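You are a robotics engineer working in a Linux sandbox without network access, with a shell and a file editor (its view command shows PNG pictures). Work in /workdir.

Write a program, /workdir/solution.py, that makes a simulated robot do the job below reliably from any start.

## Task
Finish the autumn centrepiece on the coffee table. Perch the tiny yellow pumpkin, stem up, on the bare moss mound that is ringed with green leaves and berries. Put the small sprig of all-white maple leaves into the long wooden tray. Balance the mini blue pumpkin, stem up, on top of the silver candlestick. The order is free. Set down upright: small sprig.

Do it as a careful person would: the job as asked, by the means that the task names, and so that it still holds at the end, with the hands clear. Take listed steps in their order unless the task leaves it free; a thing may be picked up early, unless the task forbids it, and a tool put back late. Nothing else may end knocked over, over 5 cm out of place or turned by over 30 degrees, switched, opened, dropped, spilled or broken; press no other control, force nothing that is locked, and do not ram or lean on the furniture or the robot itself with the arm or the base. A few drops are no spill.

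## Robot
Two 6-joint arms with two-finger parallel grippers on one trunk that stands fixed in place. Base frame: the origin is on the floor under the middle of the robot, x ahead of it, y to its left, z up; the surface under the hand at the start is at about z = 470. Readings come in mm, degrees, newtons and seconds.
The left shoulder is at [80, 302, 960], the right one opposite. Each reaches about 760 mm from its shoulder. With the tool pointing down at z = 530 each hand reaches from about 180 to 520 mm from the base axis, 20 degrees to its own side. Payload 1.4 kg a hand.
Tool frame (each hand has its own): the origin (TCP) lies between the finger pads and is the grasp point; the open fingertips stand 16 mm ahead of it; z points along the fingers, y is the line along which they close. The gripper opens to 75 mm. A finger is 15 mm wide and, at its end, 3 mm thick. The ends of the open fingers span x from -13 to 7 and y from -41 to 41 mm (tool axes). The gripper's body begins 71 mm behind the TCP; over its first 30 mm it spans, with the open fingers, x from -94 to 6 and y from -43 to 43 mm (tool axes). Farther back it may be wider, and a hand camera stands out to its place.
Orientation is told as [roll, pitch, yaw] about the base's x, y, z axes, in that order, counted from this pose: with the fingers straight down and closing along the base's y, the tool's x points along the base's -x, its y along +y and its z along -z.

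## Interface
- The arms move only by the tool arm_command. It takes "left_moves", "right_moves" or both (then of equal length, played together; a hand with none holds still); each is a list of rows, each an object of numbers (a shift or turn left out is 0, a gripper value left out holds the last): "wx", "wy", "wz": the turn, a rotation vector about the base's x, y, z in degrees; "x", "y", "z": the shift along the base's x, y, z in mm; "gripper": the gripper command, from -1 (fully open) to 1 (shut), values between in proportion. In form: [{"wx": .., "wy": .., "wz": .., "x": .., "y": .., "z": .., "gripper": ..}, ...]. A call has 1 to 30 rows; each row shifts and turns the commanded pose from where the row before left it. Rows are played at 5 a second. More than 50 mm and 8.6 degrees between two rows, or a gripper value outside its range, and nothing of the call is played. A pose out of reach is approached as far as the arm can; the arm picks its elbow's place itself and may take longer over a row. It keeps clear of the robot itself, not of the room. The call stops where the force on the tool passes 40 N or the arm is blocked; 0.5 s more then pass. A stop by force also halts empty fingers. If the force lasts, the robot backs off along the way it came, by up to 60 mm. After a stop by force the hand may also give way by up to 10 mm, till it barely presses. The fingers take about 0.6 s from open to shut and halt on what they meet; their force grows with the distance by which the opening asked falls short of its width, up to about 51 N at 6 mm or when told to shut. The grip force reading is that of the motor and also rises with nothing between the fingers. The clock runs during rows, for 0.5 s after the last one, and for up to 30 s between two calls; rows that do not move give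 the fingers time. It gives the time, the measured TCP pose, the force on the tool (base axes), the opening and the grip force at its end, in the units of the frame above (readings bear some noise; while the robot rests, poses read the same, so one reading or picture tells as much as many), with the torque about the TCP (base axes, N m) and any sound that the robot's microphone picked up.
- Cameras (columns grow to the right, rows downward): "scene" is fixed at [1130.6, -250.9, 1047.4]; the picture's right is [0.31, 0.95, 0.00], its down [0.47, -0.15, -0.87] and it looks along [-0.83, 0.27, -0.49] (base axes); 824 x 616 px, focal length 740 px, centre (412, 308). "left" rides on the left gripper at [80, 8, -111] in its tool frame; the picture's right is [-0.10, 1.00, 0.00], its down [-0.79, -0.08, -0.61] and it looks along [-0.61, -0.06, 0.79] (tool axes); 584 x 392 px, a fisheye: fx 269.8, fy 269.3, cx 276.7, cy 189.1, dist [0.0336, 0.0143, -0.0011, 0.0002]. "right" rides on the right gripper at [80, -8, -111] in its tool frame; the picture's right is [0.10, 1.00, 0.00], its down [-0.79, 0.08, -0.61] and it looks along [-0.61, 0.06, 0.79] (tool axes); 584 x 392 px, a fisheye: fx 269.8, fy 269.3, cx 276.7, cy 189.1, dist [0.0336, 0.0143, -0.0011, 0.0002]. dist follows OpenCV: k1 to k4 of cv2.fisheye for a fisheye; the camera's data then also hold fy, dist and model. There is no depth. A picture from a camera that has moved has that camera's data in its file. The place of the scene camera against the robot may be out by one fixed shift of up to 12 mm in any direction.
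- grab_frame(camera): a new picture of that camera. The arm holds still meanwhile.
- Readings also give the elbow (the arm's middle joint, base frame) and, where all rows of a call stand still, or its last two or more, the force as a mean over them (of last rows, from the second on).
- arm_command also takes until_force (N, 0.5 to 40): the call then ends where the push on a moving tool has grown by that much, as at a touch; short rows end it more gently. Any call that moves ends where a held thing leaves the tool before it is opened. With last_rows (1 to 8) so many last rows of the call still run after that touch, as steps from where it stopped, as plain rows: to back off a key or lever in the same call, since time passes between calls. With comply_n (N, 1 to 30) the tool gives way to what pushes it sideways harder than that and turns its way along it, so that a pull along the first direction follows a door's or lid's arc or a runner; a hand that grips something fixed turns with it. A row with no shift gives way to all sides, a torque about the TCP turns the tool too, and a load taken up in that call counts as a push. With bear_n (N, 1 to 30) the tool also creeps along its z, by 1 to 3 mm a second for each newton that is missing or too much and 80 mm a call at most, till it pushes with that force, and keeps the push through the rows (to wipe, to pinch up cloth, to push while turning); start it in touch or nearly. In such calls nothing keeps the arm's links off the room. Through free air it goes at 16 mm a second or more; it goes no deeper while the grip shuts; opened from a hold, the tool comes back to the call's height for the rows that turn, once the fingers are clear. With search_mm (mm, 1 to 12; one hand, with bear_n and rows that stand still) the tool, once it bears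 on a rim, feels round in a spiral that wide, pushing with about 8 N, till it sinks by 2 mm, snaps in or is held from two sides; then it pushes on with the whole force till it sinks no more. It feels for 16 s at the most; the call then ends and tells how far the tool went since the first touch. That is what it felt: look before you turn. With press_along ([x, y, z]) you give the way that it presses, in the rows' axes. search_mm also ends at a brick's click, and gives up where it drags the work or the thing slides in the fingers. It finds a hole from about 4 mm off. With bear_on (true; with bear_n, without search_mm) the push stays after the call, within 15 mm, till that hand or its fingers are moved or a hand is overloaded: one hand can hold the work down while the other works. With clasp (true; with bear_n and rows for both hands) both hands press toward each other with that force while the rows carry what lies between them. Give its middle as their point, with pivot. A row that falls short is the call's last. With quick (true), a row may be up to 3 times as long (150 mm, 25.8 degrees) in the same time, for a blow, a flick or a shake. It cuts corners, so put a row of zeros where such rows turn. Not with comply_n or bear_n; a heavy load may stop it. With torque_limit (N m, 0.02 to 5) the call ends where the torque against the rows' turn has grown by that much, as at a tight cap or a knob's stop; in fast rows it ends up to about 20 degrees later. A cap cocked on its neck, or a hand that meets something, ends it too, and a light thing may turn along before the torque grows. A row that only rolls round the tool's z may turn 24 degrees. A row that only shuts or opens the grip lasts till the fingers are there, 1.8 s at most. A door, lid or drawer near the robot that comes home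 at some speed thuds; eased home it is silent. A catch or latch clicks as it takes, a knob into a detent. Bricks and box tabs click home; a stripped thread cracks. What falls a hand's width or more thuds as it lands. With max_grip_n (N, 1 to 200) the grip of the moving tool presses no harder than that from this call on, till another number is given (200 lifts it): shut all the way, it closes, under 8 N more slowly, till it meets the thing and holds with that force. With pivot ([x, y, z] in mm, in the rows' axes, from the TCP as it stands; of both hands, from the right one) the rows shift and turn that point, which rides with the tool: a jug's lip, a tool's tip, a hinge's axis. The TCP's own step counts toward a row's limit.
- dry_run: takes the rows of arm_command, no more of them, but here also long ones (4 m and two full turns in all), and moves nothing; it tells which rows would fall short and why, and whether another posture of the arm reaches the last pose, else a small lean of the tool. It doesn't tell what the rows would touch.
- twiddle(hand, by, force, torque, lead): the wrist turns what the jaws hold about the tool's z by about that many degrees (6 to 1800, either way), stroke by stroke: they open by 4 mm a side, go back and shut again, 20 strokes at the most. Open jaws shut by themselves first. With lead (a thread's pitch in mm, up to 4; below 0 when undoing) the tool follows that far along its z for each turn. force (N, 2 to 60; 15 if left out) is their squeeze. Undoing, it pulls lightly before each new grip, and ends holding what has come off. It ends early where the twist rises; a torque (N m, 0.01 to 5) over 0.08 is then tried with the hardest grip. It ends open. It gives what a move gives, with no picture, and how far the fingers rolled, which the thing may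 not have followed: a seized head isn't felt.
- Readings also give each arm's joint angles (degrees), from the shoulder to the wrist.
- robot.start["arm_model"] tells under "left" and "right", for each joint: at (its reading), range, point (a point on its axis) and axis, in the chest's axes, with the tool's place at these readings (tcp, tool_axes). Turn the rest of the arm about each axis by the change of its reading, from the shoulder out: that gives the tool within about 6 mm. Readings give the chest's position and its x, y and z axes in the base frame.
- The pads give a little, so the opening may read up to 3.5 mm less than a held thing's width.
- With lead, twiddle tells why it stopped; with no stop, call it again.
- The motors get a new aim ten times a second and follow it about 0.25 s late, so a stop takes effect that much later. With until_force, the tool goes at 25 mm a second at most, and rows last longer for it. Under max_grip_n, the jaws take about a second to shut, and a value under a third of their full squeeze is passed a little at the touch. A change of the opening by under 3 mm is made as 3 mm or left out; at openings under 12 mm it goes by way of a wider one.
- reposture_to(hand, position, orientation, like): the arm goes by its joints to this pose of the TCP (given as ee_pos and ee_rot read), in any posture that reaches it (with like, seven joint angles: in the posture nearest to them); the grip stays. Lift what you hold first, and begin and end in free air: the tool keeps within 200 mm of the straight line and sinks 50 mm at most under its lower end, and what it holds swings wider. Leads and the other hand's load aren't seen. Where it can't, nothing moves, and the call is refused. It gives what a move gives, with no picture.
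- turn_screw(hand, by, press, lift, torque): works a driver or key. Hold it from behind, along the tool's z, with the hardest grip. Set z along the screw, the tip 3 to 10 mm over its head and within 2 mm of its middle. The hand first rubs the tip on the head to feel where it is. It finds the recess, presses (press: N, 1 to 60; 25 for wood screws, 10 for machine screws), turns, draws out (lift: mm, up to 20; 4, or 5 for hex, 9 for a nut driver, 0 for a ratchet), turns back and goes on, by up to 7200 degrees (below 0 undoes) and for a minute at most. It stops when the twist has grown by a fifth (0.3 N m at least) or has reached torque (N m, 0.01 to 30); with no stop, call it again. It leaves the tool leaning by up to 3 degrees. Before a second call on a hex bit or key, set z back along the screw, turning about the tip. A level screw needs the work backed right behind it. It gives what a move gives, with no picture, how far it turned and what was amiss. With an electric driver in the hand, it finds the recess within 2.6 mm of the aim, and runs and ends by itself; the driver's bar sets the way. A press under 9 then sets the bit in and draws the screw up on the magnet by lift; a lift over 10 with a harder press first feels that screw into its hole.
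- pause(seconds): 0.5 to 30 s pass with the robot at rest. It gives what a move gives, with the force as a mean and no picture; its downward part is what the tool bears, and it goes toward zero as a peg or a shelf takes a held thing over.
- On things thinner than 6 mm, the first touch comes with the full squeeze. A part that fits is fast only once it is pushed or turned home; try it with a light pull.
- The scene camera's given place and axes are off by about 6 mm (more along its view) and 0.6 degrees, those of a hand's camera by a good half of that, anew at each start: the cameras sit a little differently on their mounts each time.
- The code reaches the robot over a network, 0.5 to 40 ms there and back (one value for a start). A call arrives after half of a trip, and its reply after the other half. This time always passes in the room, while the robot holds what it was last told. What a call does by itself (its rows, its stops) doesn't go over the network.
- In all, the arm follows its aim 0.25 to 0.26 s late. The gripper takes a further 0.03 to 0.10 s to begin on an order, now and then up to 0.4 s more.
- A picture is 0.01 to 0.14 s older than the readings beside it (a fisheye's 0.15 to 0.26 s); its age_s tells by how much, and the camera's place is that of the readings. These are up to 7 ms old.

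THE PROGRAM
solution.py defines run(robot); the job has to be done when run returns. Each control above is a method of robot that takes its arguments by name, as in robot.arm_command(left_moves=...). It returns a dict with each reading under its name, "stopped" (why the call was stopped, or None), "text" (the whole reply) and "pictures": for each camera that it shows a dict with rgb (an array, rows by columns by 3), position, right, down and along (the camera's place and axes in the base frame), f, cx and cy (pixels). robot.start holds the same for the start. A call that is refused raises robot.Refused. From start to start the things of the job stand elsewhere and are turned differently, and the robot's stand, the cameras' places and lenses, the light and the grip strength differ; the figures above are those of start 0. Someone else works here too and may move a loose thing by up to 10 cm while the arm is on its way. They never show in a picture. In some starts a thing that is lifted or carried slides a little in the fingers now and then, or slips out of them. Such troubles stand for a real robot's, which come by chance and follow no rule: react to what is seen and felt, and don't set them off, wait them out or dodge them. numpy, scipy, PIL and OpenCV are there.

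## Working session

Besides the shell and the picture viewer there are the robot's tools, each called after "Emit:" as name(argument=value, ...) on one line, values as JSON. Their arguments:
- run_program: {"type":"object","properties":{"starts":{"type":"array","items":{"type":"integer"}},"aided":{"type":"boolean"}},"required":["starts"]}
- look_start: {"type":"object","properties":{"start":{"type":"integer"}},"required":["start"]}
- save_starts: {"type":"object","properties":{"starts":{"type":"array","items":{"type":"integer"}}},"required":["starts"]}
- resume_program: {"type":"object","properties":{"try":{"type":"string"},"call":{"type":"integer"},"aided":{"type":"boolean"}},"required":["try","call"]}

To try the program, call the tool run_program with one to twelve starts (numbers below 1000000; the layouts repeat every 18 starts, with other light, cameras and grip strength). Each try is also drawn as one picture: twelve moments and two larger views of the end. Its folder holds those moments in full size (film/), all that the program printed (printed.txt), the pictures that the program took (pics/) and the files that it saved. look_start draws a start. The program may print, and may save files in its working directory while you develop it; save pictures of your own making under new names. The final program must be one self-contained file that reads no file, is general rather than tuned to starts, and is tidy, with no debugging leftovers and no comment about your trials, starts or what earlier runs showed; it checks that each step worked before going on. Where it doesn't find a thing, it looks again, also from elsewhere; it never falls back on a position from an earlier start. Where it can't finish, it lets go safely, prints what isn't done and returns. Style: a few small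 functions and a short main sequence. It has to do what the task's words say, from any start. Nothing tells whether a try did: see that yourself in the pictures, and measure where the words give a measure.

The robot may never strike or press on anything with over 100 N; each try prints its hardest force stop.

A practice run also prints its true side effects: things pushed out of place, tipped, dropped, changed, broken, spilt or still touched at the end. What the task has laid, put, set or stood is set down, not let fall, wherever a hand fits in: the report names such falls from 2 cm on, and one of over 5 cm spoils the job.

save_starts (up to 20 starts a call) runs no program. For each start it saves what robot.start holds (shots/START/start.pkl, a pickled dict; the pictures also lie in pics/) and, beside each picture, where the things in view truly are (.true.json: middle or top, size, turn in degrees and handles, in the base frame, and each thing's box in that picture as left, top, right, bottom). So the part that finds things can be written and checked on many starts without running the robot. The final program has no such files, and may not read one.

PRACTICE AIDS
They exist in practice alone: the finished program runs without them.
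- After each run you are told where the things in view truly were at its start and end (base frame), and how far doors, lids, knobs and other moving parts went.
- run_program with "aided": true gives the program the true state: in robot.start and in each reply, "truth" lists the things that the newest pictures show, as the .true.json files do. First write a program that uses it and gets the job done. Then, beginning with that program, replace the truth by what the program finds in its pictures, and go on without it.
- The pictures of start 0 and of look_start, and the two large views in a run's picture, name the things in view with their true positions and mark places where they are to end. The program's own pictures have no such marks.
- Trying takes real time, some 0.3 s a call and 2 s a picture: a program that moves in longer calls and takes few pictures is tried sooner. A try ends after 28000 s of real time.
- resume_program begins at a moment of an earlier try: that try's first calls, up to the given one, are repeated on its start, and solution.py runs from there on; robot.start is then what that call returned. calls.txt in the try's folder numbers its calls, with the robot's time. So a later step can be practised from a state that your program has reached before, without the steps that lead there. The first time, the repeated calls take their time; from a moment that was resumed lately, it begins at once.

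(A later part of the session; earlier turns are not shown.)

```bash
cd /workdir; cat dev/tap.py; cat dev/mk.sh; wc -l src/*.py
```

```text
import pickle as _pickle, time as _time, traceback as _tb
np.set_printoptions(precision=1, suppress=True, linewidth=200)
LOG = []
TRUTH = {}
_NM = {'blue pumpkin': 'mini pumpkin', 'yellow pumpkin': 'tiny yellow pumpkin', 'candlestick': 'candlestick', 'moss mound': 'moss mound with leaves and berries', 'white sprig': 'white leaf pick'}
def note(*a):
    print(len(LOG) - 1, *a, file=open('notes.txt', 'a'))
class Tap:
    def __init__(s, robot):
        s.robot, s.start, s.Refused = robot, robot.start, robot.Refused
        LOG.append(('start', {}, robot.start))
    def __getattr__(s, name):
        def call(**kw):
            r = getattr(s.robot, name)(**kw)
            LOG.append((name, kw, r))
            if name == 'grab_frame':
                TRUTH.clear(); TRUTH.update({t['name']: t for t in r.get('truth', [])})
            if r.get('stopped'): note('STOPPED', r['stopped'])
            if name == 'arm_command' and ('sound' in r['text'] or 'hear' in r['text']): note('SOUND', [l for l in r['text'].split('\n') if 'sound' in l or 'hear' in l])
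            return r
        return call
def _true(th):
    t = TRUTH.get(_NM[th.name])
    if not t: return None
    p = np.array([*t['centre'][:2], t['foot_top_z'][0]])
    if th.name == 'moss mound': p += [6, -8, 1]
    if th.name == 'white sprig': p += carried(turn(t['yaw'] * Z), [6, -0.5, 1])
    return p, t['tilt'], t['yaw']
POSES = []
_track = Thing.track
def _tr(self, views, *a, **k):
    b = self.place.copy(); self.match = 0; view = views[-1]
    try: return _track(self, views, *a, **k)
    finally:
        t = _true(self)
        POSES.append((len(LOG) - 1, self.name, self.pose.copy(), view.hand.copy(), view.camera.copy(), np.packbits(view.free)))
        note('  track', self.name, self.place, 'moved', self.place - b, 'm %.2f' % self.match, *(('err', self.place - t[0], 'tilt', t[1]) if t else ()), 'w', view.arm.opening)
Thing.track = _tr
_follow = Arm.follow
def _fo(self, poses, **k):
    try: _follow(self, poses, **k)
    finally:
        if distance(self.pose, poses[-1]) > 5: note('   off by', round(distance(self.pose, poses[-1]), 1), k, len(poses))
Arm.follow = _fo
_measure = Thing.measure
def _me(self, *a):
    self.match = _measure(self, *a); return self.match
Thing.measure = _me
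_plan = plan
def plan(scene, thing, goals):
    t0 = _time.process_time(); way = _plan(scene, thing, goals)
    k = [i for i, (g, _) in enumerate(thing.grips()) if np.allclose(g, way.grip)]
    note('   planned', thing.name, way.arm.side, k, 'cost %.0f' % way.cost, 'direct' if any(way.stances[-1] is g for g in goals) else 'RELAY', 'TIPPED' if thing.tipped else '', '%.1fs' % (_time.process_time() - t0)); return way
def _wrap(owner, name, after=None):
    g = globals() if owner is None else None
    f = g[name] if g else getattr(owner, name)
    def w(*a, **k):
        note('>', name, *[x.name for x in a if hasattr(x, 'name')], *[x.side for x in a if hasattr(x, 'side')])
        b = a[0].pose if owner is Arm else None
        try: return f(*a, **k)
        except Trouble as e:
            note('TROUBLE', name, e); raise
        finally:
            if after: after(a, b)
    if g: g[name] = w
    else: setattr(owner, name, w)
_wrap(None, 'pick_up'); _wrap(None, 'set_down'); _wrap(None, 'back_off')
_wrap(Arm, 'touch_down', lambda a, b: note('  sank', change_between(b, a[0].pose), 'foot', (a[0].pose @ a[0].hold)[:3, 3], a[0].reading[a[0].side + '_ft_force'], a[0].angles(b)))
_wrap(Scene, 'understand', lambda a, b: [note('  ', t.name, t.found, t.place, '%.2f' % getattr(t, 'match', 0), *(('TIPPED', bearing(t.pose[:3, 2])) if getattr(t, 'tipped', 0) else ())) for t in (*a[0].loose, a[0].mound)] + [note('  tray', a[0].tray.pose[:3, 3], [x.joint_errors for x in a[0].arms])])
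_run = run
def run(robot):
    try:
        _run(Tap(robot))
    except Exception:
        note(_tb.format_exc()[-600:].replace('\n', ' | ')); print(_tb.format_exc().split('\n')[-2])
    finally:
        _pickle.dump(LOG, open('log.pkl', 'wb')); _pickle.dump(POSES, open('poses.pkl', 'wb'))
#!/bin/bash
cd /workdir; cat src/*.py "$@" > solution.py; python -c "import ast;ast.parse(open('solution.py').read())"
  116 src/a_geometry.py
  134 src/b_arm.py
  136 src/c_view.py
  328 src/d_things.py
   59 src/e_calib.py
   77 src/f_routes.py
  137 src/g_scene.py
   75 src/h_plan.py
  126 src/i_job.py
 1188 total
```

```bash
cd /workdir; cat src/a_geometry.py src/b_arm.py
```

```text
"""Finish the autumn centrepiece: white sprig into the tray, yellow pumpkin onto the
moss mound, blue pumpkin onto the candlestick.

The hand cameras are first calibrated on the fingers and the tray. Each thing is then
found by its colour, measured by its outline, carried on a route that is checked
against everything seen, and set down under the camera's eye.
Lengths are in mm, angles in degrees, poses are 4 x 4 matrices in the base frame.
"""
from collections import namedtuple
from itertools import product

import cv2
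import numpy as np
from scipy.ndimage import map_coordinates
from scipy.spatial import cKDTree
from scipy.spatial.transform import Rotation


class Trouble(Exception):
    """A step did not work out."""


# ---------------------------------------------------------------- geometry

X, Y, Z = np.eye(3)
TOOL_DOWN = np.diag([-1.0, 1.0, -1.0, 1.0])


def unit(v):
    return v / (np.linalg.norm(v, axis=-1, keepdims=True) + 1e-9)


def frame(origin=(0, 0, 0), axes=np.eye(3)):
    pose = np.eye(4)
    pose[:3, :3], pose[:3, 3] = axes, origin
    return pose


def turn(rotation_vector):
    return frame(axes=cv2.Rodrigues(np.radians(np.asarray(rotation_vector, float)))[0])


def carried(pose, points):
    return np.asarray(points) @ pose[:3, :3].T + pose[:3, 3]


def nudged(pose, change):
    """The pose shifted by change[:3] and turned about its origin by change[3:]."""
    return frame(pose[:3, 3] + change[:3], turn(change[3:])[:3, :3] @ pose[:3, :3])


def backed(pose, way):
    return pose @ frame(-way * Z)


def raised(pose, way):
    return frame(way * Z) @ pose


def upright(pose):
    return frame(pose[:3, 3]) @ turn(bearing(pose[:3, 0])[0] * Z)


def change_between(start, end):
    rotation = Rotation.from_matrix(end[:3, :3] @ start[:3, :3].T)
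    return np.r_[end[:3, 3] - start[:3, 3], rotation.as_rotvec(degrees=True)]


def distance(start, end):
    return np.linalg.norm(end[:3, 3] - start[:3, 3])


def line(start, end, step):
    """Poses along the straight way from start to end, without the start."""
    change = change_between(start, end)
    count = int(max(distance(start, end) / step, np.linalg.norm(change[3:]) / 7)) + 1
    return [nudged(start, change * (k + 1) / count) for k in range(count)]


def leaning(yaw, tilt):
    """Tool axes that face the way of yaw, the fingers swung forward by tilt."""
    return pointing(yaw, -tilt) @ TOOL_DOWN


def pointing(yaw, tilt):
    """Axes whose z is tilted from upright toward the way of yaw."""
    return turn(yaw * Z) @ turn(tilt * Y)


def bearing(way):
    """The yaw and tilt of a direction."""
    return np.degrees([np.arctan2(way[1], way[0]), np.arctan2(np.hypot(way[0], way[1]), way[2])])


def ring(radius, height, count=12):
    angle = np.arange(count) * 2 * np.pi / count
    return np.c_[radius * np.cos(angle), radius * np.sin(angle), np.full(count, height)]


def lathe(profile, count=12):
    return np.vstack([ring(radius, height, count) for radius, height in profile])


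def lattice(*ranges):
    return np.stack(np.meshgrid(*ranges, indexing="ij"), -1).reshape(-1, len(ranges))


def silhouette(points, eye):
    """40 points on the outline of a convex body as seen from eye, the upper half first, and the way outward."""
    ahead = unit(points.mean(0) - eye)
    side = unit(np.cross(ahead, Z))
    outward = ring(1, 0, 40) @ np.array([side, np.cross(side, ahead), ahead])
    rays = (points - eye) / ((points - eye) @ ahead)[:, None]
    return points[np.argmax(rays @ outward.T, axis=0)], outward


# ---------------------------------------------------------------- arms

UPPER_ARM, FOREARM, FOREARM_KINK, WRIST_LINK = 264.0, 252.2, 13.76, 74.0
WRIST_TO_TCP = np.array([44.0, 0.0, 166.3])
WRIST_SAG = 0.8
JOINT_PLAY = np.array([0.25, 0.75, 0.25, 0.25, 0.3, 0.3])
FULL_OPENING = 75.0


class Arm:
    """One arm. Its poses are true ones: the readings with the joint errors taken out."""

    def __init__(self, robot, side):
        self.robot, self.side, self.reading = robot, side, robot.start
        self.sign = 1 if side == "left" else -1
        self.base = np.array([60.0, 300.0 * self.sign, robot.start["chest position"][2]])
        self.joint_errors, self.lead = np.zeros(6), np.zeros(6)
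        ahead = unit(np.array([-0.609, -0.060 * self.sign, 0.791]))
        right = unit(np.array([-0.097 * self.sign, 0.995, 0.0]))
        axes = np.array([right, np.cross(ahead, right), ahead]).T
        self.mount = frame([80.5, 7.8 * self.sign, -110.8], axes)
        self.mount_error = np.zeros(3)
        rgb = robot.start["pictures"][side]["rgb"].astype(np.float32)
        self.grey = (rgb[335:365, 230:340].mean((0, 1)) + rgb[300:320, 190:370].mean((0, 1))) / 2
        self.load, self.hold = None, None

    def angles(self, pose):
        """Joint angles for a tool pose; out of reach, the elbow is straight."""
        cross = pose[:3, 3] - pose[:3, :3] @ WRIST_TO_TCP - self.base
        swing = np.degrees(np.arctan2(cross[1], cross[0]))
        tool = turn(-swing * Z)[:3, :3] @ pose[:3, :3]
        tilt = np.arctan2(tool[0, 2], -tool[2, 2])
        out = np.hypot(cross[0], cross[1]) - 20 - WRIST_LINK * np.sin(tilt)
        up = cross[2] + WRIST_LINK * np.cos(tilt)
        cosine = (out ** 2 + up ** 2 - UPPER_ARM ** 2 - FOREARM ** 2) / (2 * UPPER_ARM * FOREARM)
        elbow = np.arccos(np.clip(cosine, -1, 1))
        shoulder = np.arctan2(out, up) - np.arctan2(FOREARM * np.sin(elbow), UPPER_ARM + FOREARM * np.cos(elbow))
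        front = np.array([np.cos(tilt), 0, np.sin(tilt)]) @ tool
        pitch = np.pi - tilt - shoulder - elbow - np.radians(FOREARM_KINK)
        side, roll = np.arcsin(tool[1, 2]), np.arctan2(front[1], -front[0])
        return np.r_[swing, np.degrees([shoulder, elbow, pitch, side, roll])]

    def linkage(self, angles):
        """Tool pose for joint angles, and a point on each joint's axis."""
        axes = [Z, Y, Y, Y, -X, Z]
        links = [20 * X, UPPER_ARM * Z, FOREARM * Z, WRIST_LINK * Z, 0 * Z, WRIST_TO_TCP]
        pose, points = frame(self.base), []
        for axis, angle, link in zip(axes, angles + [0, 0, 0, FOREARM_KINK, 0, 0], links):
            points.append(pose[:3, 3])
            pose = pose @ turn(angle * axis) @ frame(link)
        return pose, np.array(points)

    def errors(self, angles):
        """By how much the true joint angles exceed the read ones."""
        return self.joint_errors + [0, 0, 0, WRIST_SAG * np.sin(np.radians(angles[1:4].sum() + FOREARM_KINK)), 0, 0]

    def corrected(self, pose):
        """The true pose for a read one."""
        angles = self.angles(pose)
        return self.linkage(angles + self.errors(angles))[0]

    @property
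    def pose(self):
        axes = Rotation.from_euler("xyz", self.reading[self.side + "_ee_rot"], degrees=True).as_matrix()
        return self.corrected(frame(self.reading[self.side + "_ee_pos"], axes) @ TOOL_DOWN)

    @property
    def opening(self):
        return self.reading[self.side + "_width"]

    def command(self, rows, **options):
        for first in range(0, len(rows), 30):
            try:
                self.reading = self.robot.arm_command(**{self.side + "_moves": rows[first:first + 30]}, **options)
            except self.robot.Refused as refusal:
                raise Trouble(f"a move of the {self.side} arm was refused: {refusal}")
            stopped = self.reading["stopped"] or ""
            if self.load and (self.opening < self.load.width / 2 or "left the tool" in stopped):
                thing, self.load = self.load, None
                raise Trouble(f"the {thing.name} slipped out of the fingers")
            if stopped:
                raise Trouble(f"the {self.side} arm was stopped: {stopped}")

    def follow(self, poses, tolerance=25):
        """Go through the poses and come to rest; tells by how much the hand's aim was shifted.

        Each joint's aim leads it by the play that friction gives it.
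        """
        path = [self.angles(pose) for pose in [self.pose, *poses]]
        leads = [self.lead]
        for before, after in zip(path, path[1:]):
            leads.append(np.clip(leads[-1] + 4 * JOINT_PLAY * (after - before), -JOINT_PLAY, JOINT_PLAY))
        aims = [self.linkage(angles - self.errors(angles) + lead)[0] for angles, lead in zip(path, leads)]
        aims = aims[:1] + [pose for a, b in zip(aims, aims[1:]) for pose in line(a, b, 40)]
        self.command([dict(zip(("x", "y", "z", "wx", "wy", "wz"), change_between(a, b).tolist()))
                      for a, b in zip(aims, aims[1:])] + [{}])
        self.lead = np.clip(path[-1] + leads[-1] - self.angles(self.pose), -JOINT_PLAY, JOINT_PLAY)
        if distance(self.pose, poses[-1]) > tolerance:
            raise Trouble(f"the {self.side} arm did not get where it was sent")
        return (aims[-1] - aims[0])[:3, 3]

    def move(self, target, step):
        self.follow(line(self.pose, target, step), tolerance=12)

    def edge_to(self, target):
        """Work off in small steps what a move has left."""
        for _ in range(5):
            if distance(self.pose, target) > 2:
                self.move(nudged(self.pose, change_between(self.pose, target) / 2), step=2)

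    def touch_down(self, target):
        """Sink in small steps, keeping over the target, until the load stands and holds the hand up.

        The higher above the target, the clearer that has to be felt. Then stop pressing.
        """
        held_up = pressed = 0
        height = (self.pose - target)[2, 3]
        while held_up < np.clip(1.5 + height / 2, 2, 4.5) and pressed < 6 + max(height, 0):
            if height < -20:
                raise Trouble(f"the {self.load.name} met nothing to stand on")
            step = change_between(self.pose, target) * [0.4, 0.4, 0, 0.4, 0.4, 0.4] - [0, 0, 2, 0, 0, 0]
            asked = -self.follow([nudged(self.pose, step)])[2]
            sunk = height - (self.pose - target)[2, 3]
            height -= sunk
            held_up, pressed = max(held_up + 1.8 - sunk, 0), max(pressed + asked - sunk, 0)
        self.command([{"z": max(held_up, pressed) + 2}])

    def grip(self, opening, force=20):
        self.command([{"gripper": 1 - 2 * opening / FULL_OPENING}, {}], max_grip_n=force)

    def look(self):
        return View(self, self.robot.grab_frame(camera=self.side)["pictures"][self.side])
```

```bash
cd /workdir; sed -i 's/    try: _follow(self, poses, \*\*k)/    try: return _follow(self, poses, **k)/' dev/tap.py; grep -n "_follow" dev/tap.py; dev/mk.sh dev/tap.py; cat src/c_view.py src/d_things.py
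```

```text
41:_follow = Arm.follow
43:    try: return _follow(self, poses, **k)
# ---------------------------------------------------------------- pictures

# log(green / red), log(green / blue) and log(brightness), all against the gripper's grey
COLOURS = {
    "table": (-0.29, -0.03, -0.9), "sheen": (-0.16, -0.03, -0.2), "wood": (-0.10, 0.16, 0.3),
    "cone": (-0.26, 0.21, -0.35), "moss": (0.01, 0.30, 0.1), "pale": (-0.035, 0.04, 0.4),
    "green": (0.12, 0.14, 1.0), "blue": (0.42, -0.17, 0.2), "yellow": (-0.10, 0.54, 0.85),
}
TABLE_COLOURS = ["table", "sheen"]
FINGER = np.array([[5, 0, 16], [-4, 0, 16], [7, 2, 13], [7, 0, -65], [7, 27, -65], [-60, 0, -65], [-60, 25, -65]])
PALM = lattice([-94, 8], np.linspace(-65, 65, 5), [-125, -62])


def sample(image, pixels):
    return map_coordinates(image, [pixels[..., 1], pixels[..., 0]], order=1, mode="nearest")


class View:
    """A picture of a hand camera: where it was taken, its colours and what the hand hides."""

    def __init__(self, arm, picture):
        self.arm, self.lens = arm, picture
        axes = np.array([picture["right"], picture["down"], picture["along"]]).T
        self.read_pose = frame(picture["position"], axes) @ np.linalg.inv(arm.mount)
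        self.settle()
        self.develop()
        self.free = np.zeros(self.rgb.shape[:2], np.uint8)
        cv2.circle(self.free, (round(picture["cx"]), round(picture["cy"])), 290, 1, -1)
        self.free[:3], self.free[:, :3] = 0, 0
        finger = FINGER + Y * arm.opening / 2
        for part in (PALM, finger, finger * [1, -1, 1]):
            self.hide(carried(self.hand, part))

    def develop(self):
        """Balance the picture by the camera's grey, and map how likely each pixel is to be of each named colour."""
        rgb, level = self.lens["rgb"] / self.arm.grey, self.arm.grey.mean()
        self.rgb = cv2.GaussianBlur(rgb, (0, 0), 0.8)
        red, green, blue = cv2.split(np.log(cv2.GaussianBlur(rgb, (0, 0), 1.5) * level + 6))
        shade = np.dstack([green - red, green - blue, green - np.log(level + 6)])
        misfit = np.array([np.square((shade - c) / [0.05, 0.05, 0.6]).sum(2) for c in COLOURS.values()], np.float32)
        likeness = np.exp((misfit.min(0) - misfit) / 2)
        self.colours = dict(zip(COLOURS, likeness / likeness.sum(0)))

    def hide(self, points):
        """Leave out the part of the picture that a convex body covers."""
        outline = cv2.convexHull(np.int32(self.project(points)))
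        cv2.fillConvexPoly(self.free, outline, 0)
        cv2.polylines(self.free, [outline], True, 0, 7)

    def settle(self):
        """Work out where hand and camera were, by the arm's present calibration."""
        self.hand = self.arm.corrected(self.read_pose)
        self.camera = self.hand @ frame(self.arm.mount_error) @ self.arm.mount

    def project(self, points):
        camera, lens = self.camera, self.lens
        ray = (points - camera[:3, 3]) @ camera[:3, :3]
        off_axis = np.hypot(ray[..., 0], ray[..., 1]) + 1e-9
        angle = np.arctan2(off_axis, ray[..., 2])
        scale = angle * np.polyval([*lens["dist"][::-1], 1], angle ** 2) / off_axis
        return ray[..., :2] * scale[..., None] * [lens["f"], lens["fy"]] + [lens["cx"], lens["cy"]]

    def value(self, image, pixels):
        column, row = np.moveaxis(np.clip(pixels + 0.5, 0, np.array(image.shape[1::-1]) - 1).astype(int), -1, 0)
        return image[row, column]


def colour_share(views, colours, points):
    """How much of the given colours the views show at each group of points (groups, points, 3)."""
    shown, seen = 0.0, 0.0
    for view in views:
        pixels = view.project(points)
        free = view.value(view.free, pixels)
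        shown += (view.value(sum(view.colours[c] for c in colours), pixels) * free).mean(-1)
        seen += free.mean(-1)
    return shown / (seen + 0.1)


def edge_shifts(image, pixels, normals, reach):
    """How far along its normal each pixel has an edge, and how strong that is.

    A one-channel image has to fall outward there; in a colour image any step counts.
    """
    steps = np.arange(-reach - 1.5, reach + 1.6, 0.5)
    spots = pixels[:, None] + steps[:, None] * normals[:, None]
    sideways = (normals[:, ::-1] * [1.5, -1.5])[:, None]
    profiles = np.array([sum(sample(channel, spots + k * sideways) for k in (-1, 0, 1)) / 3
                         for channel in cv2.split(image)])
    drops = profiles[..., :-6] - profiles[..., 6:]
    strength = drops[0] if len(drops) == 1 else np.linalg.norm(drops, axis=0)
    shifts = steps[3:-3]
    best = np.argmax(strength * np.exp(-0.5 * (shifts / (1.2 * reach)) ** 2), axis=1)
    return shifts[best], np.maximum(strength[np.arange(len(best)), best], 0)


def fit(outlines, start, spread, reaches, guess=None):
    """Adjust parameters until a model's outlines lie on the edges in the pictures.

    outlines(x) lists (image, mask, pixels, normals). Returns the parameters and the share
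    of the visible outline that found its edge.
    """
    start, spread = np.asarray(start, float), np.asarray(spread, float)
    x = start if guess is None else guess
    for reach in reaches:
        parts = outlines(x)
        pixels, normals = (np.vstack([part[k] for part in parts]) for k in (2, 3))
        seen = np.concatenate([sample(mask, p) for _, mask, p, _ in parts]) > 0
        shifts, strength = np.hstack([edge_shifts(image, p, n, reach) for image, _, p, n in parts])
        if seen.sum() < 8:
            return start, 0.0
        trust = seen * np.minimum(strength / (np.median(strength[seen]) + 1e-6), 1)
        slopes = np.array([((np.vstack([part[2] for part in outlines(x + step)]) - pixels) * normals).sum(1) / 0.05
                           for step in np.diag(spread * 0.05)]).T
        step = np.zeros(len(x))
        for _ in range(8):
            weighted = slopes.T * trust / (1 + ((shifts - slopes @ step) / (0.25 * reach)) ** 2)
            step = np.linalg.solve(weighted @ slopes + np.eye(len(x)), weighted @ shifts + (start - x) / spread)
        x = x + step * spread
    return x, np.mean(abs(shifts - slopes @ step)[seen] < 1.5)


def traced(view, image, points, outward, mask=None):
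    """One entry for fit: an outline in space as it lies in a view."""
    pixels = view.project(points)
    ahead = unit(points - view.camera[:3, 3])
    along = view.project(points + np.cross(ahead, outward)) - pixels
    return image, view.free if mask is None else mask, pixels, unit(along[:, ::-1] * [1, -1])


def traced_edge(view, image, start, end, outward, count, mask=None):
    """The same for a straight edge; outward tells roughly which side is outside."""
    points = np.linspace(start, end, 2 * count + 1)[1::2]
    across = unit(np.cross(points - view.camera[:3, 3], end - start))
    return traced(view, image, points, across * np.sign(across @ outward)[:, None], mask)


# ---------------------------------------------------------------- things

TABLE_HEIGHT = 470.0


def veins(leaves, shares):
    """Points part of the way from each leaf's foot, which is given first, to its tips."""
    feet, tips = leaves[:, :1], leaves[:, 1:]
    return np.vstack([(feet + share * (tips - feet)).reshape(-1, 3) for share in shares])


def stances_at(spots, attitude=np.eye(4)):
    """Poses on the spots, turned every way."""
    return [frame(spot) @ turn(yaw * Z) @ attitude for spot in spots for yaw in range(0, 360, 10)]


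class Thing:
    """Something round, made of convex bodies that are given as (radius, height) profiles.

    It is searched for by its colours and measured by its outline, in a picture that is
    tinted to bring it out. Its pose has its origin in the middle of its foot.
    """

    def __init__(self, name, colours, tint, profiles, bulk=()):
        self.name, self.colours, self.tint = name, colours, tint
        self.pose, self.found = np.eye(4), False
        self.bodies = [lathe(profile, 60) for profile in profiles]
        self.cloud = lathe([point for profile in (*profiles, bulk) for point in profile], 20)
        self.height = np.vstack(self.bodies)[:, 2].max()
        self.inside, self.outside = (np.vstack([body.mean(0) + scale * (body - body.mean(0))[::len(body) // 30 + 1]
                                                for body in self.bodies]) for scale in (0.8, 1.5))

    @property
    def place(self):
        return self.pose[:3, 3]

    @property
    def top(self):
        return self.place + self.height * Z

    def perches(self):
        """How a load may stand on it."""
        return stances_at([self.top])

    def tinted(self, view):
        return view.rgb if self.tint is None else view.rgb @ np.float32(self.tint)

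    def outlines(self, view, image, pose):
        return [traced(view, image, *silhouette(carried(pose, body), view.camera[:3, 3])) for body in self.bodies]

    def all_outlines(self, views, images, pose):
        return [part for view, image in zip(views, images) for part in self.outlines(view, image, pose)]

    def search(self, views, places, doubts=0):
        """Take the one of the places where the views show its colours best, if any does."""
        inside, outside = (points @ self.pose[:3, :3].T for points in (self.inside, self.outside))
        score = colour_share(views, self.colours, places[:, None] + inside) - doubts
        places, score = places[score > 0.2], score[score > 0.2]
        score -= 0.7 * colour_share(views, self.colours, places[:, None] + outside)
        if score.max(initial=0) < 0.2:
            return False
        self.pose = frame(places[score.argmax()], self.pose[:3, :3])
        return True

    def measure(self, views, spread):
        """Shift it along its axes until its outline fits the views; tells how much of the outline does."""
        images = [self.tinted(view) for view in views]
        shift, match = fit(lambda x: self.all_outlines(views, images, self.pose @ frame(x)),
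                           np.zeros(3), spread, (10, 7, 5, 3, 3))
        self.pose = self.pose @ frame(shift)
        return match

    def find(self, views, places):
        """Look for it on all the places; where it was before counts a little more."""
        before = self.pose = upright(self.pose)
        doubts = np.minimum(np.linalg.norm(places - self.place, axis=1) / 1500, 0.1) * self.place.any()
        self.found = self.search(views, places, doubts) and self.measure(views, [8, 8, 2]) > 0.25
        if not self.found:
            self.pose = before
        return self.found

    def track(self, views, reach=(40, 40, 0), spread=(4, 4, 3)):
        """Bring its place up to date from close views; in the newest it should be about the same."""
        before, shifts = self.pose, lattice(*(np.arange(-way, way + 1, 2) for way in reach))
        if self.search(views[-1:], carried(before, shifts), np.linalg.norm(shifts, axis=1) / 100):
            fits = []
            for self.pose in (self.pose, before):
                self.measure(views, spread)
                fits.append((self.measure(views[-1:], np.divide(spread, 20)), self.pose))
            match, self.pose = max(fits, key=lambda entry: entry[0])
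            if match > 0.3 and distance(before, self.pose) < 25:
                return
        self.pose = before
        raise Trouble(f"the {self.name} is not where it should be")


class Cargo(Thing):
    """A thing to be carried. Its grips are hand poses in its own frame, each with a drawback."""

    def __init__(self, middle, *description):
        super().__init__(*description)
        self.middle, self.attempts, self.tried = middle * Z, 0, []
        self.lifted = self.placed = self.tipped = False
        self.rest_pose = self.pose

    def turned(self, axes):
        """Its pose if it were turned about the middle of its body to have these axes."""
        return frame(carried(self.pose, self.middle)) @ axes @ frame(-self.middle)

    def stances(self):
        """The poses that it may be said to have now."""
        return stances_at([self.place]) if self.round else [self.pose]

    def grips(self):
        """When it lies tipped over, it is held round its middle, the fingers closing across its axis."""
        if not self.tipped:
            return self.upright_grips
        yaw, middle = bearing(self.pose[:3, 2])[0], frame(carried(self.pose, self.middle))
        axes = ([leaning(yaw, tilt) for tilt in (-44, -37, -30, -20, 0, 15, 30)]
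                + [leaning(yaw + 180, tilt) for tilt in (0, 20, 30, 37, 44, 51)])
        return [(np.linalg.inv(self.pose) @ middle @ hand @ frame([2, 0, -6]), 0) for hand in axes]

    def seated(self, grip):
        """What becomes of a grip when the fingers shut."""
        return grip

    def attitude(self, righting=False):
        """Its pose over a spot: as it was found, or turned up so far that it will settle on its foot."""
        if not self.tipped:
            return np.eye(4)
        axes = self.rest_pose[:3, :3]
        angle = righting * np.clip(bearing(axes[:, 2])[1] - 28, 55, 87)
        pose = turn(angle * unit(np.cross(axes[:, 2], Z))) @ frame(axes=axes)
        return raised(pose, -carried(pose, self.cloud)[:, 2].min())


class Pumpkin(Cargo):
    """It is held round its middle, with the fingertips reaching past that by bite."""

    FAINT_STEM = 0.2
    force, overhang = 18, np.empty((0, 3))

    def __init__(self, name, colour, tint, radius, height, bite, release):
        angle = np.radians(np.arange(-85, 86, 10))
        profile = np.c_[radius * np.cos(angle) ** 0.75, height / 2 * (1 + np.sign(angle) * abs(np.sin(angle)) ** 0.75)]
        super().__init__(height / 2, name, [colour], tint, [profile], [(4, height + 10)])
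        self.width, self.opening, self.release = 2 * radius, 2 * radius + 14, release
        self.upright_grips = [(frame(self.middle) @ leaning(0, tilt) @ frame([2, 0, bite - 16]), (tilt - 12) ** 2 / 150)
                              for tilt in (-12, 0, 12, 20, 27, 33, 38, 43, 47, 51)]

    @property
    def round(self):
        return not self.tipped

    def stem_contrast(self, views, pose):
        """How much the stem stands out from the skin round it, in the views that look onto its top."""
        stem, skin = carried(pose, ring(1.5, self.height - 2)), carried(pose, ring(13, self.height - 4))
        contrasts = []
        for view in views:
            facing = unit(view.camera[:3, 3] - stem[0]) @ pose[:3, 2] > 0.4
            if facing and colour_share([view], self.colours, skin) > 0.55:
                at_stem, at_skin = (sample(self.tinted(view), view.project(points)) for points in (stem, skin))
                contrasts.append(1 - at_stem.min() / np.median(at_skin))
        return np.median(contrasts) if contrasts else self.FAINT_STEM

    def lying_pose(self, views):
        """Its outline tells the line of its axis; the stem, or else its weight, tells which end is the top."""
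        images, fits = [self.tinted(view) for view in views], []
        for yaw in range(0, 180, 45):
            def posed(change):
                return frame(change[:3]) @ self.turned(turn(change[3:]) @ pointing(yaw, 90))

            change, match = fit(lambda x: self.all_outlines(views, images, posed(x)),
                                np.zeros(6), [6, 6, 6, 50, 50, 50], (7, 5, 5, 3, 3, 3))
            fits.append((match, posed(change)))
        self.pose = max(fits, key=lambda entry: entry[0])[1]
        ends = [self.turned(pointing(*bearing(sign * self.pose[:3, 2]))) for sign in (1, -1)]
        return max(ends, key=lambda pose: self.stem_contrast(views, pose) - pose[2, 2]
                   + colour_share(views, ["cone", "wood"], carried(pose, ring(1.5, self.height + 5))))

    def find(self, views, places):
        if super().find(views, places):
            self.tipped = self.stem_contrast(views, self.pose) < self.FAINT_STEM
            if self.tipped:
                self.pose = self.rest_pose = self.lying_pose(views)
        return self.found


class Sprig(Cargo):
    """A moss dome with three stiff leaves. It is held by the tallest leaf."""

    release, round = 14, False
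    # the foot of each leaf's blade and its three main tips
    LEAVES = np.array([[(-30.5, -3.5, 77), (-33.5, 8.5, 124), (-64.5, -10.5, 91), (0.5, 2.5, 92)],
                       [(6.5, -2, 67), (14.5, 11.5, 109), (35.5, -15.5, 84), (-21.5, 13.5, 82)],
                       [(38.5, 6.5, 52), (46.5, 21.5, 78), (58.5, -1.5, 64), (17.5, 20.5, 59)]])
    PINCH, PINCH_NORMAL = np.array([-40.5, -1, 97]), unit(np.array([-0.195, 0.937, -0.29]))
    # tilt and spin in which it comes to rest if it falls over: on its leaves' faces or on their edges
    RESTS = [*product((90, 105), (75, 90, 105, 255, 270, 285)), (65, 0), (65, 180)]

    def __init__(self):
        super().__init__(22, "white sprig", ["moss"], (-0.6, 1.6, -1.0),
                         [[(23.5, 5), (23.5, 20), (20.5, 33), (13, 44), (3, 49)]], [(35, 3)])
        self.bodies.append(lathe([(34, 1), (34, 4)], 60))
        self.cloud = np.vstack([self.cloud, veins(self.LEAVES, np.linspace(0, 1, 5))])
        self.upright_grips = [(self.pinch(angle, side, skew), (angle - 20) ** 2 / 300 + 2.5 * skew)
                              for skew, angle, side in product((0, 12, 21), (-15, 0, 15, 30, 45, 60), (1, -1))]

    def pinch(self, angle, side, skew):
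        """A grip on the leaf, swung by angle in the leaf's plane and by skew out of it."""
        level = unit(np.cross(self.PINCH_NORMAL, Z))
        ahead = carried(turn(-angle * self.PINCH_NORMAL), np.cross(self.PINCH_NORMAL, level))
        across = side * self.PINCH_NORMAL
        axes = np.array([np.cross(across, ahead), across, ahead]).T
        return frame(self.PINCH) @ turn(skew * level) @ frame(axes=axes) @ frame([3, 0, -2])

    def seated(self, grip):
        """The fingers turn and shift the leaf until it lies flat between them."""
        if self.tipped:
            return grip
        across = grip[:3, 1] * np.sign(grip[:3, 1] @ self.PINCH_NORMAL)
        shift = (self.PINCH - grip[:3, 3]) @ across * across
        return nudged(grip, np.r_[shift, np.degrees(np.cross(across, self.PINCH_NORMAL))])

    def leaves_seen(self, views, poses, shares=(0.25, 0.5, 0.7, 0.85)):
        points = veins(self.LEAVES, shares)
        return colour_share(views, ["pale"], np.array([carried(pose, points) for pose in poses]))

    def find(self, views, places):
        """The dome tells where it is. Unless it was set down just there, the leaves tell how it stands or lies."""
        before = self.pose
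        if not super().find(views, places) or (self.placed and not self.tipped and distance(before, self.pose) < 18):
            return self.found
        standing = [self.pose @ turn(yaw * Z) for yaw in range(0, 360, 2)]
        lying = [self.turned(pointing(yaw, tilt) @ turn(spin * Z))
                 for yaw, (tilt, spin) in product(range(0, 360, 6), self.RESTS)]
        score, lying_score = self.leaves_seen(views, standing), self.leaves_seen(views, lying)
        self.tipped = self.lifted and lying_score.max() > score.max() + 0.16
        self.found = self.tipped or score.max() > 0.35
        if self.tipped:
            self.pose = self.rest_pose = lying[lying_score.argmax()]
            self.measure(views, [6, 6, 6])
            self.width, self.opening, self.force, self.overhang = 47, 63, 18, np.empty((0, 3))
        else:
            score -= 0.7 * self.leaves_seen(views, standing, shares=(1.3, 1.5))
            self.pose = standing[np.convolve(np.tile(score, 3), np.hanning(9), "same")[180:360].argmax()]
            self.width, self.opening, self.force, self.overhang = 1.5, 44, 45, self.cloud
        return self.found


class Mound(Thing):
    """A flat top of moss in a ring of leaves and berries; its y points to the tray's near end."""

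    LEAVES = np.array([[(9, -33, 77), (64, -18, 80), (33, -77, 120), (-19, -68, 98)],
                       [(9, -33, 77), (40, -10, 68), (-16, -36, 74), (-21, -52, 83)],
                       [(22, 25, 70), (40, 14, 85), (48, 47, 115), (16, 70, 90)],
                       [(-5, 50, 55), (-20, 75, 80), (-5, 92, 80), (10, 75, 85)],
                       [(-26, -14, 55), (-45, 10, 52), (-60, -28, 68), (-25, -45, 52)]])

    def __init__(self):
        super().__init__("moss mound", ["moss"], (-0.3, 1.6, -1.3), [[(27.3, 65)]], [(35, 10), (35, 35)])
        self.cloud = np.vstack([self.cloud, veins(self.LEAVES, np.linspace(0, 1, 7))])

    def perches(self):
        """Only so do the fingers come down in the gaps between its leaves."""
        return [self.pose @ frame(self.height * Z) @ turn(yaw * Z) for yaw in np.r_[-60:-9:10, 120:171:10]]

    def outlines(self, view, image, pose):
        """Its far edge and its flanks: the near edge has moss behind it."""
        points, outward = silhouette(carried(pose, self.bodies[0]), view.camera[:3, 3])
        return [traced(view, image, points[np.r_[-2:23]], outward[np.r_[-2:23]])]


class Tray:
    """The long wooden tray; its pose has its origin under its middle."""

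    HALF, RIM, FLOOR = np.array([105.0, 350.0, 0.0]), 42.0, 8.0
    FLOOR_COLOUR = np.array([1.52, 1.40, 1.18])
    name, pose = "wooden tray", None

    def tinted(self, view):
        return view.rgb @ np.float32([-0.3, 1.6, -1.0])

    def outlines(self, view, image, pose):
        """The foot of the walls that face the camera and the top of the others."""
        eye = carried(np.linalg.inv(pose), view.camera[:3, 3])
        parts = []
        for out, along, count in [(X, Y, 36), (-X, Y, 36), (Y, X, 12), (-Y, X, 12)]:
            facing = (eye - out * self.HALF) @ out > 0
            middle = out * self.HALF + (0 if facing else self.RIM) * Z
            ends = carried(pose, [middle - along * self.HALF, middle + along * self.HALF])
            parts.append(traced_edge(view, image, *ends, pose[:3, :3] @ (out + (-Z if facing else Z)), count))
        return parts

    def border(self, margin, height, step):
        x, y, _ = self.HALF + margin
        return np.vstack([lattice([-x, x], np.arange(-y, y + 1, step), [height]),
                          lattice(np.arange(-x, x + 1, step), [-y, y], [height])])

    def search(self, views):
        """Look for an oblong that hides the table's colour."""
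        places = lattice(np.arange(350, 800, 12), np.arange(-400, 400, 12), [TABLE_HEIGHT])
        best = 0.25
        for yaw in range(-20, 21, 5):
            inner, outer = (colour_share(views, TABLE_COLOURS,
                                         places[:, None] + carried(turn(yaw * Z), self.border(margin, 25, 80)))
                            for margin in (-22, 28))
            if max(outer - inner) > best:
                best, self.pose = max(outer - inner), frame(places[np.argmax(outer - inner)]) @ turn(yaw * Z)
        return self.pose is not None

    def depth(self, points):
        """How far inside its outline points lie, seen from above."""
        return (self.HALF - abs(carried(np.linalg.inv(self.pose), points)))[..., :2].min(-1)

    def floor(self, step, margin=30):
        x, y, _ = self.HALF - margin
        return carried(self.pose, lattice(np.arange(-x, x + 1, step), np.arange(-y, y + 1, step), [self.FLOOR]))

    def map(self, views):
        """Points on its walls and in its contents, which are taken to be about as tall as wide."""
        spots = self.floor(7, 14) + 22 * Z
        filled = colour_share(views, ["pale", "green", "moss", "cone"], spots[:, None]) > 0.6
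        tops = np.minimum(cKDTree(spots[~filled]).query(spots)[0] * 3.2, 118)
        layers = [spots[filled & (tops >= rise)] + rise * Z for rise in range(-14, 119, 12)]
        return np.vstack([*layers, carried(self.pose, self.border(-4, self.RIM, 8))])
```

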